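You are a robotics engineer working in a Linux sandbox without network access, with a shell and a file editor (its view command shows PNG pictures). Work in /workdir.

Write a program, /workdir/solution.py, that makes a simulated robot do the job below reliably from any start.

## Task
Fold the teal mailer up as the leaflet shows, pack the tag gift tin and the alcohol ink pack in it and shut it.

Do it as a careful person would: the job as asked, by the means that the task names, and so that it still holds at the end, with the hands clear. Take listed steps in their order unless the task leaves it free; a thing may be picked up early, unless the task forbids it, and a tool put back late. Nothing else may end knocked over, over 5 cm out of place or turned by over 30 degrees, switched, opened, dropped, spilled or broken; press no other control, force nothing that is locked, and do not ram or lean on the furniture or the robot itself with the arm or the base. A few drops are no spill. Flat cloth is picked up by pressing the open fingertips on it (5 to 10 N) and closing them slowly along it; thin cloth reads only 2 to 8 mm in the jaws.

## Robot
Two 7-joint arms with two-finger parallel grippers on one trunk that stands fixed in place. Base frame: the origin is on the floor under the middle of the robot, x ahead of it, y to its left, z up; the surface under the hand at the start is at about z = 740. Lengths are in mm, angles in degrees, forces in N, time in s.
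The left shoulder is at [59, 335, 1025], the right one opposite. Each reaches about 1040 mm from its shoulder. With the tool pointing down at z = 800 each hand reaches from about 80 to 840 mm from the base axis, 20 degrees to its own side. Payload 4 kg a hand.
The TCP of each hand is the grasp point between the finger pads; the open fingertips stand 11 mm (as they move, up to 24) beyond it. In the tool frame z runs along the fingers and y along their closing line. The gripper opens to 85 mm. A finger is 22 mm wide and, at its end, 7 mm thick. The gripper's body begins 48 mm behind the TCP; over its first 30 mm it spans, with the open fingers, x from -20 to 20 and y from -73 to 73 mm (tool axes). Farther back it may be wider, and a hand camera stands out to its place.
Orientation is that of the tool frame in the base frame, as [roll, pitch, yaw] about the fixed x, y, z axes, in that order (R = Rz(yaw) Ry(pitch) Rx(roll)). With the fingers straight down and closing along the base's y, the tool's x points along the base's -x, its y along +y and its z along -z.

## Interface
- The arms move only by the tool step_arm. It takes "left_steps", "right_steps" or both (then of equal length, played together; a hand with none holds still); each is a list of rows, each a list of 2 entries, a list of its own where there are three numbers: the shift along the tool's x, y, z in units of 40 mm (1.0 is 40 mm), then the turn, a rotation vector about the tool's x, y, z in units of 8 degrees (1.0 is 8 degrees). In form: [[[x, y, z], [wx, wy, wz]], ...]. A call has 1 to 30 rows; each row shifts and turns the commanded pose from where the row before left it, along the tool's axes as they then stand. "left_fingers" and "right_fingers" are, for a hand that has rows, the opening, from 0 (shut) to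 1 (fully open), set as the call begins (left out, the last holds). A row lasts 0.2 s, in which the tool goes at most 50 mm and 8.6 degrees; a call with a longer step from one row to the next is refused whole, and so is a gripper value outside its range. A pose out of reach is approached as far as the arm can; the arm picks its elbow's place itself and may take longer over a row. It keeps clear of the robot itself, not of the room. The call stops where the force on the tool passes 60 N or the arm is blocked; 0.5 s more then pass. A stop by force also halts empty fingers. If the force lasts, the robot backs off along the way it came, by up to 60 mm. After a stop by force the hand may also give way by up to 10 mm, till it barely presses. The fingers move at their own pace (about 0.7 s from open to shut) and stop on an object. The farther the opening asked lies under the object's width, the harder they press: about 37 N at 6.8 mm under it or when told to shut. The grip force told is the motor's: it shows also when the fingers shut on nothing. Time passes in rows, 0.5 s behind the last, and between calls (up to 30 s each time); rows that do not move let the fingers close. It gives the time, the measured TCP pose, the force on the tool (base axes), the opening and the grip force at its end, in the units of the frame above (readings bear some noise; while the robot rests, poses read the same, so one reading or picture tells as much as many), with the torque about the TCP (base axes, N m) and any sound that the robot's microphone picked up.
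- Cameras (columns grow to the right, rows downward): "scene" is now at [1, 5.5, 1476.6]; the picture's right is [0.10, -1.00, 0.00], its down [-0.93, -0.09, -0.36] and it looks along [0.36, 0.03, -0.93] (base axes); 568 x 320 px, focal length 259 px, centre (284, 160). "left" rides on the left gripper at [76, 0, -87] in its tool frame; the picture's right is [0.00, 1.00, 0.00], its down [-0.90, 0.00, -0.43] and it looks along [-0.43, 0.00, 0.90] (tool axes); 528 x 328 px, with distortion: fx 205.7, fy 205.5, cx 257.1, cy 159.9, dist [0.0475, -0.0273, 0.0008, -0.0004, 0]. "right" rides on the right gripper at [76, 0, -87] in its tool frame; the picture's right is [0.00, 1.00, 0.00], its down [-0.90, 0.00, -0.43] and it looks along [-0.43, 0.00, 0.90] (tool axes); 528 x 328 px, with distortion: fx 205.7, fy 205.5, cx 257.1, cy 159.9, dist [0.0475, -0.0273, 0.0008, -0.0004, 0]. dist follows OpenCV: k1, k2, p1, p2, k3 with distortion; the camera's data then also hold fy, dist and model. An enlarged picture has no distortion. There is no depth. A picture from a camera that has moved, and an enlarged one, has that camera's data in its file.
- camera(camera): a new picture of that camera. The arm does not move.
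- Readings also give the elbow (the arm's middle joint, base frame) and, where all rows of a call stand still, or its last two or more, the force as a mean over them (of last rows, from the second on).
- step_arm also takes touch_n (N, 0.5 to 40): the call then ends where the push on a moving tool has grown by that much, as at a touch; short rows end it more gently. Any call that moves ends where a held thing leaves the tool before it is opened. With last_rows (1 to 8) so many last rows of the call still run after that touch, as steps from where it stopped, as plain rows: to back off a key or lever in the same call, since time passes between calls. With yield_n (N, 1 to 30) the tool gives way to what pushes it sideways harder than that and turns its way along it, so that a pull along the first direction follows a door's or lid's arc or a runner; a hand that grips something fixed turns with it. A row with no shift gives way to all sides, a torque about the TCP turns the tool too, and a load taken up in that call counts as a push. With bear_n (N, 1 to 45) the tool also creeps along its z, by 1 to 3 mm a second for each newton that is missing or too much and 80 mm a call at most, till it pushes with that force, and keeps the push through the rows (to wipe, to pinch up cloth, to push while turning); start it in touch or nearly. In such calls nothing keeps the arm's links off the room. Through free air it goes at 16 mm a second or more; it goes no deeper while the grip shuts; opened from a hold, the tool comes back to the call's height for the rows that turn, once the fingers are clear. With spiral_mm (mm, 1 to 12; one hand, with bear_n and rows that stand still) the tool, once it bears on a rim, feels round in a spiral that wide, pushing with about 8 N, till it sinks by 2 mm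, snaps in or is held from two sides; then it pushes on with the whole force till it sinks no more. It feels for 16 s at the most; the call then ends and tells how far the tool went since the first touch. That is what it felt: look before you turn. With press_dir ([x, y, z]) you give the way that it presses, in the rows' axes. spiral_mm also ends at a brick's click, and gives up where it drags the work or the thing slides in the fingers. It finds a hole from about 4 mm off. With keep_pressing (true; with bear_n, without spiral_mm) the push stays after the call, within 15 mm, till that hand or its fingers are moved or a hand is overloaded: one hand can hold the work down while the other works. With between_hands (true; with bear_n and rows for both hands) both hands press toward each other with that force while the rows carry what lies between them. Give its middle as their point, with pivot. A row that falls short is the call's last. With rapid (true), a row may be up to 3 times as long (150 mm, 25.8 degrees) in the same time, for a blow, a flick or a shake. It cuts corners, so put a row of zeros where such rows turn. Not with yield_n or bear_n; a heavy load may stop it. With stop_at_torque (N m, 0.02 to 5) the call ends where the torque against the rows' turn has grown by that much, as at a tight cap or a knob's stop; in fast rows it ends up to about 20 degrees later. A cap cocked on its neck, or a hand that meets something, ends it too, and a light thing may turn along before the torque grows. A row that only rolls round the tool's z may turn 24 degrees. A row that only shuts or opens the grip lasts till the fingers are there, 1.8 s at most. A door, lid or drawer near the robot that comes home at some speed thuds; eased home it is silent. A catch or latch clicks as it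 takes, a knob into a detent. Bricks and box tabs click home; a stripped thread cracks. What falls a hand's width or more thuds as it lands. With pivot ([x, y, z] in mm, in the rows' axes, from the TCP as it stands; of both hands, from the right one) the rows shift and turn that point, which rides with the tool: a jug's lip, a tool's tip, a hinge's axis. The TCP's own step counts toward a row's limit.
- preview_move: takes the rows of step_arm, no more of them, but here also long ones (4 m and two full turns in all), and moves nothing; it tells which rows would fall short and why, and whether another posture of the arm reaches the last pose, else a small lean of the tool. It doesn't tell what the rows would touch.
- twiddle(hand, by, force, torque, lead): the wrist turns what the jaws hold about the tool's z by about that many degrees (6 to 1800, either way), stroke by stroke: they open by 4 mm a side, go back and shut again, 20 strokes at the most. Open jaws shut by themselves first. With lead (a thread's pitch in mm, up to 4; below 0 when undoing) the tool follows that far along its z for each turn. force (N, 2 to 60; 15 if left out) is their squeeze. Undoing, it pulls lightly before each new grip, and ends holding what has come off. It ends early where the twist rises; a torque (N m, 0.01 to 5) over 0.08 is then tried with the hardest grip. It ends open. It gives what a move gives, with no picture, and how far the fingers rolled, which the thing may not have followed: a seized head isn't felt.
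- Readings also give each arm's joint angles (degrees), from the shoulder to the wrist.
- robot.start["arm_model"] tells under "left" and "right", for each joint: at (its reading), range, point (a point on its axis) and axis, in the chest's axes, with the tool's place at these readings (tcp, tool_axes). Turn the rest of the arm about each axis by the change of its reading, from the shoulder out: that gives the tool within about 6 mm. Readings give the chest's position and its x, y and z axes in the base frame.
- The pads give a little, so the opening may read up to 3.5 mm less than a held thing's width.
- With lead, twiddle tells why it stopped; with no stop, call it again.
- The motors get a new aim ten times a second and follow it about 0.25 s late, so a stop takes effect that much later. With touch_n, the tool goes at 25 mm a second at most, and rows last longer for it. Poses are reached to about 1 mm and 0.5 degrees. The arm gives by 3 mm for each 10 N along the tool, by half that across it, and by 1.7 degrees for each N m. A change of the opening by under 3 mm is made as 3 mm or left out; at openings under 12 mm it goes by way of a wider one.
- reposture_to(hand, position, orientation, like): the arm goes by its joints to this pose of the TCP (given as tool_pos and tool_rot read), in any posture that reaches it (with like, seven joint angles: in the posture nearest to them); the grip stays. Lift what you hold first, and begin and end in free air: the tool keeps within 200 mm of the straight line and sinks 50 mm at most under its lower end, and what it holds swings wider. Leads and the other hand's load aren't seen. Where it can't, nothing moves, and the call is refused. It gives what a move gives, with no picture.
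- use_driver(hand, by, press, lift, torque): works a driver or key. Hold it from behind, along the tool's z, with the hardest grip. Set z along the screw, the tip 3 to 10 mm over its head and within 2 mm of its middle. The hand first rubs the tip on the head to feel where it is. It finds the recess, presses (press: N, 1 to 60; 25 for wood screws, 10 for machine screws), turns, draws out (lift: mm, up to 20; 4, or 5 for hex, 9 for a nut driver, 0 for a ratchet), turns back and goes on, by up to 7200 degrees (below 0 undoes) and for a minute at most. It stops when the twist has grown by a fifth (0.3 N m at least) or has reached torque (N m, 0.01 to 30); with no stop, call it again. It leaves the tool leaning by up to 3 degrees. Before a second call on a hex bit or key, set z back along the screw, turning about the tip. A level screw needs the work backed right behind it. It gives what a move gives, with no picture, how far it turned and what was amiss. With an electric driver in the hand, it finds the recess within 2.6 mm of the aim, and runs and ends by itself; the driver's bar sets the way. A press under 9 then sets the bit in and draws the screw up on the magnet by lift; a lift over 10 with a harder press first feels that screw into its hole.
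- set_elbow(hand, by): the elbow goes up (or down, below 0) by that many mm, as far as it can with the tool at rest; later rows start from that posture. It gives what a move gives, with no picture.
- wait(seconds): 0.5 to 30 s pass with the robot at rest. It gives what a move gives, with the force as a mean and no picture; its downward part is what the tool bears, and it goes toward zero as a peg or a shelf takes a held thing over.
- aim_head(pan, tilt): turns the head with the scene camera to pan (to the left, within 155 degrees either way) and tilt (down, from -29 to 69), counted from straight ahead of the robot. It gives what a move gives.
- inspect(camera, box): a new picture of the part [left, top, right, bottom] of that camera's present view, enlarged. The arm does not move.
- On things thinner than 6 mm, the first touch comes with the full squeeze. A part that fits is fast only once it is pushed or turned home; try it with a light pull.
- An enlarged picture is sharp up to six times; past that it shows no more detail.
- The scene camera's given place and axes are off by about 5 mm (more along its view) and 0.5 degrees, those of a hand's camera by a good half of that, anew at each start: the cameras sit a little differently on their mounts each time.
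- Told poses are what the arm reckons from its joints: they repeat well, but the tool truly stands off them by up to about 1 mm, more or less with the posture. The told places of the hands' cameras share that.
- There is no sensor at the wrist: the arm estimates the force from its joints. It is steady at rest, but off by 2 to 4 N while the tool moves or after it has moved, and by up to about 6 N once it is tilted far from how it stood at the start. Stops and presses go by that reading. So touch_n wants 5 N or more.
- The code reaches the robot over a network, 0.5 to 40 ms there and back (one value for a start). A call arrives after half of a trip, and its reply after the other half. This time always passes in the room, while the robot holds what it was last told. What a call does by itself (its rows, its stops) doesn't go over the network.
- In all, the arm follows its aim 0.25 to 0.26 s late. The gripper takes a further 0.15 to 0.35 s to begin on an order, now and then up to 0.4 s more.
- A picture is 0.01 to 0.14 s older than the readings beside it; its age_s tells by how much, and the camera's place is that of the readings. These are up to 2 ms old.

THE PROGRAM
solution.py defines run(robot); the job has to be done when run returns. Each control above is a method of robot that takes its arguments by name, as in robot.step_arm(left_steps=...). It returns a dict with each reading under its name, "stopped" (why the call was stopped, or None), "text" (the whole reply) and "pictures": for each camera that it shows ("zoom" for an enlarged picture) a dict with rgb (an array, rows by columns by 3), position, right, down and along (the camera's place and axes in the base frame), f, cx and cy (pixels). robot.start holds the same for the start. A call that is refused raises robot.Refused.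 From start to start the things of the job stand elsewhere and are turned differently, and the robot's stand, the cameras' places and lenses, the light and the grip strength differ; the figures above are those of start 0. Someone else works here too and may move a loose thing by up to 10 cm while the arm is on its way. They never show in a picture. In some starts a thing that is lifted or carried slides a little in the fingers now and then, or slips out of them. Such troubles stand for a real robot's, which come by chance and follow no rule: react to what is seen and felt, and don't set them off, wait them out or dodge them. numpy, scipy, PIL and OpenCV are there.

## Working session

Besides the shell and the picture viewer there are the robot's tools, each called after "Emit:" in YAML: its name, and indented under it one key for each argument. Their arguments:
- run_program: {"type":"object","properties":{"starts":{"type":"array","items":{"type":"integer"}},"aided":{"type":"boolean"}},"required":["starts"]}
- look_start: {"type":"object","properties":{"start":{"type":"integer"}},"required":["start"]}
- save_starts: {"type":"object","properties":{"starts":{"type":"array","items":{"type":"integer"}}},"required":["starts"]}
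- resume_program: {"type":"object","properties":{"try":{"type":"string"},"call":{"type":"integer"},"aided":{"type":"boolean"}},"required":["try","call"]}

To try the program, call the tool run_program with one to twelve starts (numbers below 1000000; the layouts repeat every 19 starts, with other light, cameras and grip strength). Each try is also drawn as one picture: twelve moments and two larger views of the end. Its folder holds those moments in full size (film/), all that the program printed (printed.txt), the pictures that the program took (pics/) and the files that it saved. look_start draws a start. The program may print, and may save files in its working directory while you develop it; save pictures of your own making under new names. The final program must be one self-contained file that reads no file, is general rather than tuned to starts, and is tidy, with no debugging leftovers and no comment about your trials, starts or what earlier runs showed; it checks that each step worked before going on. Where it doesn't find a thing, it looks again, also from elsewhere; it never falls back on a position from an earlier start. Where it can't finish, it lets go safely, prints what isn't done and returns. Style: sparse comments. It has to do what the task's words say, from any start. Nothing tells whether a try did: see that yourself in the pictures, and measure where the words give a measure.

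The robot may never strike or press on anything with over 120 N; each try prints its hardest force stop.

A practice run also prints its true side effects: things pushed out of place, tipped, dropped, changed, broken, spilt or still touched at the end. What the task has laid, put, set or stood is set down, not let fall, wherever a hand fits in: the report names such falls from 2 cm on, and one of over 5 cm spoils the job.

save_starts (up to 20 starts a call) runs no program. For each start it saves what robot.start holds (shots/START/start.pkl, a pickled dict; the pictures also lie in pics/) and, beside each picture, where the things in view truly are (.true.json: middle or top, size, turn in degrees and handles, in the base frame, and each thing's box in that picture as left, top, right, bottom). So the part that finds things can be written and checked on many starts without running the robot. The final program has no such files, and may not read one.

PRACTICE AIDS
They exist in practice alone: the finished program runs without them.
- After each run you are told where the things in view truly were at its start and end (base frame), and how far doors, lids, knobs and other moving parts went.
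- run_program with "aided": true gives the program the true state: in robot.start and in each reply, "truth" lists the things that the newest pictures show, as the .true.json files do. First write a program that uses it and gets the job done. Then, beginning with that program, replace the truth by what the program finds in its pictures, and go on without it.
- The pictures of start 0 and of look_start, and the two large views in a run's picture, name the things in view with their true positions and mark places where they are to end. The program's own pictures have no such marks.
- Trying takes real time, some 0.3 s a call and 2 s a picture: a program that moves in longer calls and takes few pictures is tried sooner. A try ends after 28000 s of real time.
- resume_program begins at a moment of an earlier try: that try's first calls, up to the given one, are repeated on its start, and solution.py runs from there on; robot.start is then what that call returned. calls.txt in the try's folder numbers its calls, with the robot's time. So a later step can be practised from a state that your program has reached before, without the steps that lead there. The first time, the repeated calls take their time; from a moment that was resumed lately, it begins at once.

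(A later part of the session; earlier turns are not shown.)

```bash
cd /workdir && sed -n 800,1161p solution.py
```

```text
        self.both(at(0, 90), at(0, 8))
        self.both(at(0, -3), speed=5)
        self.both(at(1.3 * by, -3), speed=15)
        self.both(at(1.3 * by, 8), at(1.3 * by, 100))
        self.mailer.values.update(zip("xy", self.box.o[:2] + by))

    def shove(self, route, seat, start, cam, flip=0):
        """Cages the blank between two fingertips and takes it along the route. Only upright fingertips
        that bear on the table stay off the card."""
        def at(frame, place, z):
            frame = Frame(*frame.o[:2], frame.yaw + flip)
            return {h: frame.pose((s * place[0], place[1] * cos(flip), z + floor[h]), azimuth(h, cam)) for h, s in SIDE.items()}

        floor = dict.fromkeys(HANDS, 0)
        self.both(at(route[0], start, 90))
        self.locate(HANDS)
        if not self.is_at(route[0], 8):
            return
        route[0] = Frame(*self.box.o[:2], route[0].yaw + wrap(self.box.yaw - route[0].yaw))
        self.both(at(route[0], start, 6))
        self.both(at(route[0], start, -2), speed=4)
        floor = {h: self.lag(h)[2] - 2 for h in HANDS}
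        self.both(at(route[0], start, -3), at(route[0], seat, -3), speed=8)
        self.both(*(at(frame, seat, -3) for frame in between(route)), speed=20)
        self.both(at(route[-1], start, 8), at(route[-1], start, 100))
        self.mailer.values.update(x=route[-1].o[0], y=route[-1].o[1], yaw=route[-1].yaw)

    def is_at(self, goal, within=15):
        return np.linalg.norm(self.box.world(HUB) - goal.world(HUB)) < within and abs(wrap(self.box.yaw - goal.yaw)) < 3

    def turn(self):
        """Lays the blank square before the robot, the lid away from it."""
        for _ in range(7):
            self.stand_by(0, -180)
            self.locate()
            if self.is_at(self.first_place):
                return
            route = self.route(self.first_place)
            askew = route[0].yaw - self.first_place.yaw
            flip = -180 * np.sign(askew) * (abs(askew) > 93)
            if flip:
                route[2:] = [about_hub(self.turning_place, self.first_place.yaw + 86 * np.sign(askew))]
            if max(np.linalg.norm(self.box.world((s * 150 * cos(flip), 139, 0))[:2] - (59, -335 * s)) for s in (1, -1)) > 735:
                way = route[1].o[:2] - self.box.o[:2]
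                self.drag(way * min(1, 90 / np.linalg.norm(way)))
            else:
                self.shove(route, (120.5, 129.5), (150, 139), -180, flip)
        raise Stuck("the blank does not come into place")

    def advance(self):
        """Pushes the blank away from the table's edge, now that the lid stands out of the leaflet's way."""
        for _ in range(3):
            self.stand_by()
            self.locate()
            if self.box.o[0] > self.work_place.o[0] - 15:
                return
            self.shove([self.box, self.work_place], (149.5, -69), (163, -83), -90)
        raise Stuck("the blank does not come into place")

    # Folding

    def fold_back(self):
        def lift(a, length=160):
            lean = np.interp(a, [10, 40, 75, 115], [0, 28, 28, 5]), np.interp(a, [60, 120], [0, 8])
            return self.at_edge(vec(101, 56.5, HALF), Y, length, a, -90, lean, np.interp(a, [6, 12, 80, 110], [14, 15, 15, 30]))

        def bend(a):
            u, length, lean = (np.interp(a, (108, 122, 132), k) for k in ((101, 55, 40), (130, 100, 62), (8, 24, 14)))
            return self.at_edge(vec(u, 56.5, HALF), Y, length, a, -90, (9, lean))

        self.stand_by()
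        if self.mailer.values["back"] < 28:
            self.hold("left", (27, 20), -90, (-15, 0), (-1, -2, 20))
            self.go("right", self.box.pose((150, 200, 100), -109))
            self.pry("right", "back", 5, vec(97, 56.5, HALF), Y, 164.7, -109, 4.5, 40, 1)
            self.go("right", [lift(20, 190), lift(6, 175), lift(6)], speed=15)
            self.go("right", [lift(a) for a in np.linspace(6, 30, 6)[1:]], speed=25)
            if self.angle("right", "back", 0, 45) < 18:
                raise Stuck("the back wall slipped off the finger")
            self.go("right", [lift(a) for a in (*np.linspace(30, 74, 6)[1:], *np.linspace(74, 22, 6))], speed=25)
            self.mailer.values["back"] = 35.0
            self.let_go("left", 120)
            self.locate(("zoom", "left"), {"back": (15, 60)})
        else:
            self.go("right", [self.box.pose((210, 200, 100), -90), lift(22, 190)])
        self.hold("left", (-195, -10), -90, (-15, 0), (0, 0, 20))
        self.go("right", [lift(a) for a in np.linspace(22, 108, 11)], speed=25)
        self.go("right", [bend(a) for a in (*np.linspace(108, 132, 5), *np.linspace(134, 155, 11))], speed=15, rest=4)
        self.robot.wait(seconds=10)
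        self.go("right", [*map(bend, np.linspace(150, 108, 8)), *map(lift, (100, 90, 78)), lift(78, 190)], speed=25)
        self.go("right", self.box.pose((190, 150, 170), -90))
        self.let_go("left", 130)
        self.stand_by()
        self.mailer.values.update({"back": 87.0, "lid": 0.0, "left back ear": -18.0, "right back ear": -18.0})

    def fold_front(self):
        self.hold("left", (0, 15), -108, (-26, -2), (0, 5, 28))
        self.pry("right", "front", 12, vec(24, -56.5, HALF), -Y, 68.5, -90, 7.5, 42)

        def at(a, length=68.5):
            lean = np.interp(a, [14, 90], [0, 22]), np.interp(a, [14, 40, 90], [-12, -20, 0])
            return self.at_edge(vec(64, -56.5, HALF), -Y, length, a, -90, lean, np.interp(a, [14, 30], [9, 12]))

        self.go("right", [at(25, 85), at(14, 80), at(14)], speed=15)
        self.go("right", [at(a) for a in np.linspace(14, 154, 16)], speed=20)
        self.robot.wait(seconds=8)
        self.go("right", [at(a) for a in np.linspace(150, 70, 10)], speed=20)
        self.rise("right", 130)
        self.let_go("left", 130)
        self.stand_by()
        self.mailer.values.update({"front": 88.0, "left front ear": -18.0, "right front ear": -18.0})

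    def fold_ears(self, hand):
        s, other = SIDE[hand], OTHER[hand]
        cam, ears = azimuth(hand, -180), {f"{hand} back ear": (1, 41, 36, 21, 145), f"{hand} front ear": (-1, 0, 38, 38, 148)}
        self.stand_by(0, -180)
        self.hold(other, (-s * 200, -5), azimuth(other, -180), (-s * 12, 0), (0, 0, 15))
        for name, (back, rake, reach, z, top) in ears.items():
            def at(a, off=0):
                turn = spin(X, -back) @ spin(Z, -s * back * a)
                turned, *lean = tool_angles(turn @ tool_axes(cam, s * rake, 0), cam - s * back * a)
                p = vec(s * 89.8, back * 56.5, HALF) + turn @ vec(s * reach, 0, z)
                return self.box.pose(p, turned, lean, (0, 0, TIP + off))

            start = max(self.mailer.values[name], -15)
            if start > 68:
                continue
            self.go(hand, [at(start, 110), at(start, 50)], 45)
            self.go(hand, at(start), speed=20)
            self.go(hand, [], 0, rest=3)
            self.check_pinch(hand, name)
            self.go(hand, [at(a) for a in np.linspace(start, top, 23)[1:]])
            self.robot.wait(seconds=4)
            self.go(hand, [at(a) for a in np.linspace(135, 90, 7)])
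            self.check_pinch(hand, name)
            self.go(hand, [], 24, rest=2)
            self.go(hand, at(90, 90))
            self.mailer.values[name] = 85.0
            if back > 0:
                self.go(hand, self.shifted(hand, 125 * Z))
                if not self.arms.reposture(hand, self.box.pose((s * 200, -70, 230), cam)):
                    self.park(**{hand: cam})
        self.let_go(other, 130)
        self.stand_by()

    def check_pinch(self, hand, name):
        if not 0.8 < self.arms.opening(hand) < 7:
            raise Stuck(f"the {name} is not between the fingers")

    def fold_side(self, hand):
        s, other = SIDE[hand], OTHER[hand]
        self.park(**{hand: azimuth(hand, -360), other: -90})
        self.hold(other, (-s * 20, -4), -90, (-s * 6, 0), (-s * 3, 0, 24), 130)
        if self.mailer.values[hand + " wall"] < 36:
            if self.mailer.values[hand + " inner"] < 60:
                self.crease_inner(hand)
            self.raise_wall(hand)
        self.roll(hand)

    def crease_inner(self, hand):
        s, cam, name = SIDE[hand], azimuth(hand, -360), hand + " inner"
        crease = vec(s * 165.7, -14, HALF)
        self.pry(hand, name, 12, crease * (1, 0, 1), s * X, 68.8, cam, 7, 54)

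        def at(a, length=68.8):
            lean, over = np.interp(a, [100, 170], [8, 20]), np.interp(a, [14, 30, 100, 170], [9, 12, 14, 26])
            return self.at_edge(crease + Z * np.interp(a, [90, 180], [0, 4]), s * X, length, a, cam, (s * lean, 0), over)

        self.go(hand, [at(25, 85), at(12, 80), at(12)], speed=15)
        self.go(hand, [at(a) for a in np.linspace(12, 180, 16)[1:]], speed=20)
        self.robot.wait(seconds=5)
        self.go(hand, [at(a) for a in np.linspace(170, 70, 8)], speed=20)
        self.mailer.values.update({hand + " top": 10.0, name: 92.0})
        self.angle(hand, name, -4, 125)
        self.expect(name, 60, 130)

    def raise_wall(self, hand):
        s, cam, name = SIDE[hand], azimuth(hand, -360), hand + " wall"
        crease = vec(s * 93.3, -14, HALF)
        self.pry(hand, name, 13, crease, s * X, 77, cam, 6, 50)

        def at(a, gap=0):
            ridge = max((spin(-s * Y, a) @ vec(s * r, 0, z) for r, z in ((76, 0), (69.1, -HALF))), key=lambda p: s * p[0])
            lean = s * np.interp(a, [45, 90], [0, 12]), 0
            return self.box.pose(crease + ridge + vec(s * gap, 0, -12), cam, lean, leading(cam, -s * X))

        self.go(hand, [at(35, 20), at(15, 8)], speed=20)
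        self.go(hand, [at(a) for a in np.linspace(15, 88, 9)], speed=20)
        self.robot.wait(seconds=3)
        self.go(hand, [at(75), at(60), at(45), at(40, 25)], speed=20)
        self.mailer.values[name] = 46.0
        self.angle(hand, name, 1, 75)
        self.expect(name, 36, 80)

    def roll(self, hand):
        """One hand carries the side wall upright and presses it down, the other sweeps its inner half home.
        The box may slide before the sweep, which therefore goes on till both tabs click."""
        s, other = SIDE[hand], OTHER[hand]
        start = min(self.mailer.values[hand + " wall"] - 2, 88)

        def ridge(a, off):
            p = vec(s * 93.3, -18, HALF) + spin(-s * Y, a) @ vec(s * (77 + off), 0, -1)
            return self.box.pose(p, azimuth(hand, -360), (s * np.interp(a, [46, 90], [30, 1]), -2))

        def sweep(a, r=54):
            p = vec(s * 88, -5, 74) + spin(-s * Y, a) @ vec(-s * r, 0, HALF)
            return self.box.pose(p, -90, (-s * np.interp(a, [55, 85, 105], [42, 48, 52]), 0), leading(-90, s * X))

        self.go(hand, [ridge(start, 24), ridge(start, 6)], 0)
        self.go(hand, ridge(start, -4), speed=4)
        grip = -4 - np.clip(3 - self.lag(hand) @ vec(s * cos(start), 0, sin(start)), 0, 4)
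        self.go(hand, [ridge(a, grip) for a in np.linspace(start, 89.5, 5)], speed=10)
        self.go(hand, ridge(90, -8), speed=4)
        self.go(other, [self.shifted(other, 24 * Z), self.box.pose((-s * 25, -6, 90), -90, (-s * 15, 0)), sweep(-25, r=70), sweep(-8)])
        self.go(other, [sweep(a) for a in np.linspace(0, 76, 9)], speed=10)
        self.arms.clicks = 0
        for home in range(93, 106, 3):
            self.arms.go({other: sweep(home), hand: ridge(92, -9.5)}, speed=4)
            self.arms.go({other: sweep(home + 2), hand: ridge(93, -16)}, speed=3, rest=2)
            if self.arms.clicks >= 2:
                break
            self.go(hand, ridge(93, -8), speed=5)
        self.go(other, [sweep(70), sweep(30)], speed=10)
        self.go(hand, ridge(94, -26), speed=4, rest=2)
        self.go(hand, [self.shifted(hand, Z * z) for z in (25, 90)], speed=15)
        self.go(other, self.box.pose((-s * 40, -20, 150), -90, (-s * 20, 0)))
        self.stand_by()
        self.mailer.values.update({f"{hand} {name}": 90.0 for name in ("wall", "top", "inner", "front ear", "back ear")})

    # Packing and shutting

    def pack(self, item):
        self.locate()
        if self.contains(item):
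            return
        self.find(item)
        hand = self.hand_for(item)
        if item is self.ink:
            cam, lean, v, floor, opening = -90, (0, 0), 2, CARD, 66
        else:
            cam, lean, v, floor, opening = azimuth(hand, -180), (0, -4), -5, CARD + self.ink.size[2], 62

        def at(z, u=0, v=v):
            return self.box.pose((u, v, z + item.grip_height), cam, lean, (0, 0, tip_length(item.size[1])))

        self.pick(hand, item)
        beside = at(88, SIDE[hand] * max(abs(self.box.local(item.frame.o)[0]), 230), -35)
        self.go(hand, self.shifted(hand, 85 * Z), speed=15)
        self.go(hand, [beside, at(88, SIDE[hand] * 100, -25), at(85)], speed=25)
        for _ in range(4):
            self.locate(("zoom", OTHER[hand]))
            self.check_grip(hand, item)
            self.go(hand, at(85), speed=25)
            if self.go(hand, at(floor + 10), speed=20, touch_n=9):
                break
            self.go(hand, at(85), speed=15)
        else:
            self.go(hand, [at(88, v=-25), beside], speed=25)
            raise Stuck(f"something is in the way of the {item.name}")
        self.set_down(hand, item, at, floor, opening)
        self.go(hand, [at(85), at(110, v=-40)], speed=15)
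        self.stand_by(0, -180)
        self.locate()
        if not self.contains(item):
            raise Stuck(f"the {item.name} is not in the box")

    def fold_wings(self):
        """Turns both wings in, tips them into the box with the lid, and creases the tuck over the front wall."""
        def wing(hand, a, lid, rake, off=0):
            s, cam = SIDE[hand], azimuth(hand, -180)
            tip, turn = spin(X, lid), spin(Z, -s * a)
            turned, *lean = tool_angles(tip @ turn @ tool_axes(cam, s * rake, 0), cam - s * a)
            return self.box.pose(LID_CREASE + tip @ (s * 82 * X + turn @ vec(s * 43, 0, 70)), turned, lean, (0, 0, TIP + off))

        def pinch():
            self.arms.go({}, dict.fromkeys(HANDS, 0), rest=4)
            for hand in HANDS:
                self.check_pinch(hand, hand + " wing")

        def behind(lid, gap=0):
            p = vec(np.interp(lid, [35, 60], [-50, -25]), HALF + gap, np.interp(lid, [35, 65, 88], [150, 165, 181]))
            return self.box.pose(LID_CREASE + spin(X, lid) @ p, -90, (-5, 0), (11, 0, TIP))

        def over_rim(a):
            p = vec(-25, -57.85, 70.25) + spin(X, 90 + a) @ vec(0, CARD, 43 - a / 9)
            return self.box.pose(p, -90, (-5, 0), (-11, 0, TIP))

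        self.expect("lid", -15, 35)
        tilt = max(self.mailer.values["lid"] - 2, 0)
        turns = {h: max(self.mailer.values[h + " wing"] - 2, 0) for h in HANDS}
        self.arms.go({h: self.box.pose((SIDE[h] * 230, 40, 200), azimuth(h, -180)) for h in HANDS}, dict.fromkeys(HANDS, 30))
        self.arms.go({h: wing(h, turns[h], tilt, 5, 50) for h in HANDS})
        self.arms.go({h: wing(h, turns[h], tilt, 5) for h in HANDS}, speed=15)
        pinch()
        self.arms.go({h: [wing(h, a, tilt, 5) for a in np.linspace(turns[h], 95, 9)[1:]] for h in HANDS})
        self.arms.go({}, dict.fromkeys(HANDS, 13), rest=3)
        self.arms.go({h: wing(h, 95, tilt, -7) for h in HANDS})
        pinch()
        self.arms.go({h: [wing(h, 95 - a / 15, a, -7) for a in np.linspace(tilt, 34, 7)[1:]] for h in HANDS})
        self.go("left", [], 16, rest=3)
        self.go("left", wing("left", 93, 34, -7, 70))
        self.go("left", [self.box.pose((-170, -20, 260), 45), self.box.pose((-170, 0, 260), -90)], 0)
        self.go("left", [self.box.pose((-50, 20, 250), -90), behind(28, 10), behind(34)])
        self.go("right", [], 16, rest=3)
        self.go("right", wing("right", 93, 34, -7, 70))
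        self.go("right", self.box.pose((180, -10, 200), -360), 0)
        self.go("right", [self.box.pose((u, -5, z), -360, (5, 0)) for u, z in ((105, 150), (98.7, 80))])
        self.go("right", self.box.pose((98, -5, 62.6), -360, (5, 0)), speed=5)
        self.go("left", [behind(a) for a in np.linspace(35, 89, 9)[1:]], speed=15)
        self.go("left", [over_rim(a) for a in np.linspace(0, 52, 8)], speed=3)
        self.robot.wait(seconds=3)
        self.go("left", [over_rim(40), self.box.pose((-25, -126, 62), -90, (-5, 0)), self.box.pose((0, -150, 80), -90)], speed=15)
        self.let_go("right", 50)
        self.mailer.values.update({"left wing": 88.0, "right wing": 88.0, "lid": 75.0, "tuck": 25.0})

    def shut(self):
        """One hand backs the box and then presses the lid, the other guides the tuck's edge in through the notch."""
        def backing(v, z):
            return self.box.pose((5, v, z), -360, (14, 15), leading(-360, -Y))

        def guide(v, z):
            return self.box.pose((0, v, z), -90, (-12, 0), (-11, 0, TIP))

        def on_lid(a, gap=0):
            return self.box.pose(LID_CREASE + spin(X, a) @ vec(10, HALF + gap, 50), -360, (14, 20), (0, 0, TIP + 4))

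        self.go("right", [self.box.pose((90, 90, 130), -360, (0, 15)), backing(75, 110), backing(66, 58)])
        self.go("right", backing(58, 58), speed=5)
        self.go("left", [self.box.pose((0, -150, 80), -90), guide(-122, 54)], speed=15)
        self.go("left", [guide(-100, 54), guide(-66, 74), guide(-49, 74)], speed=8)
        self.go("left", guide(-49, 55), speed=4)
        self.go("right", [backing(70, 100), on_lid(30, 15), on_lid(40)], speed=15)
        self.go("right", [on_lid(a) for a in (50, 58, 66, 74)], speed=6)
        self.go("left", [guide(-54, 76), guide(-90, 110), self.box.pose((-150, -90, 160), -90)], speed=15)
        self.go("right", [on_lid(a) for a in (84, 92, 97)], speed=6)
        self.robot.wait(seconds=4)
        self.go("right", on_lid(50, 40), speed=10)
        self.stand_by()
        self.mailer.values.update(lid=90.0, tuck=90.0)


def run(robot):
    job = Job(robot)
    any_angle = (-180, 180)
    steps = [
        ("finding the blank", job.survey, {}),
        ("clearing the table", job.clear_table, {}),
        ("turning the blank", job.turn, {}),
        ("the back wall", job.fold_back, {"back": (76, 104), "lid": any_angle}),
        ("moving the blank", job.advance, {}),
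        ("the front wall", job.fold_front, {"front": (74, 106)}),
        *((f"the {h} ears", partial(job.fold_ears, h), {h + " back ear": (68, 112), h + " front ear": (68, 112)}) for h in HANDS[::-1]),
        *((f"the {h} side", partial(job.fold_side, h), {h + " wall": (83, 97), h + " inner": any_angle}) for h in HANDS[::-1]),
        *((f"packing the {item.name}", partial(job.pack, item), {}) for item in (job.ink, job.tin)),
        ("the wings", job.fold_wings, {"lid": (55, 98), "tuck": (8, 105), "left wing": (45, 135), "right wing": (45, 135)}),
        ("shutting the lid", job.shut, {"tuck": (75, 105), "lid": (82, 98)}),
    ]
    for k, (name, step, goals) in enumerate(steps):
        trouble = job.attempt(step, goals)
        if trouble:
            print(f"Not done: {', '.join(left[0] for left in steps[k:])} ({trouble}).")
            return
```

View /workdir/runs/083_start109/film.png

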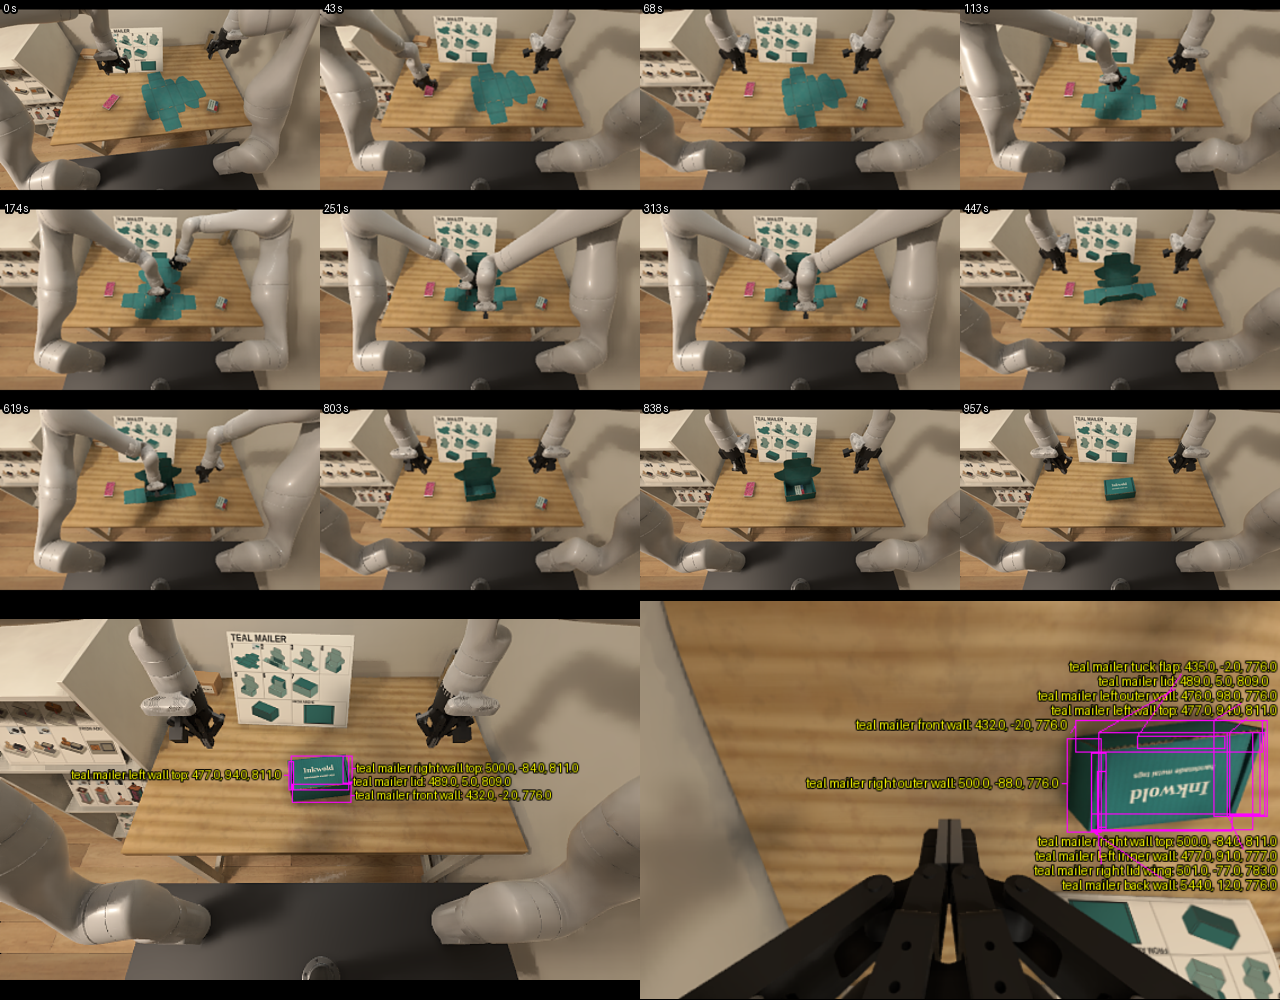

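```bash
cd /workdir && for d in runs/083_start1*; do echo $d $(wc -l < $d/calls.txt) $(tail -1 $d/calls.txt | cut -c1-80) ; cat $d/printed.txt; done; head -30 runs/083_start109/calls.txt | cut -c1-200; grep -il "stopp\|slip\|thud" runs/083_*/calls.txt
```

```text
runs/083_start106 440 440 708.5 s camera
runs/083_start107 501 501 783.9 s camera
runs/083_start108 492 492 772.5 s camera
runs/083_start109 591 591 957.1 s camera
runs/083_start110 515 515 803.4 s camera
runs/083_start111 517 517 814.9 s camera
runs/083_start112 511 511 821.7 s camera
runs/083_start113 470 470 754.9 s camera
runs/083_start114 502 502 786.4 s camera
runs/083_start115 529 529 830.7 s camera
1 1.1 s aim_head
2 3.6 s step_arm
3 21.2 s reposture_to
4 21.9 s step_arm
5 22.0 s camera
6 22.0 s camera
7 23.0 s step_arm
8 25.9 s step_arm
9 26.0 s camera
10 26.1 s camera
11 26.1 s camera
12 26.5 s inspect
13 28.1 s step_arm
14 28.8 s step_arm
15 28.8 s inspect
16 28.9 s camera
17 28.9 s camera
18 29.2 s camera
19 29.3 s camera
20 31.6 s step_arm
21 31.6 s camera
22 32.9 s step_arm
23 32.9 s camera
24 34.2 s step_arm
25 36.4 s step_arm
26 38.1 s step_arm
27 39.6 s step_arm
28 40.8 s step_arm
29 42.5 s step_arm
30 44.5 s step_arm
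```

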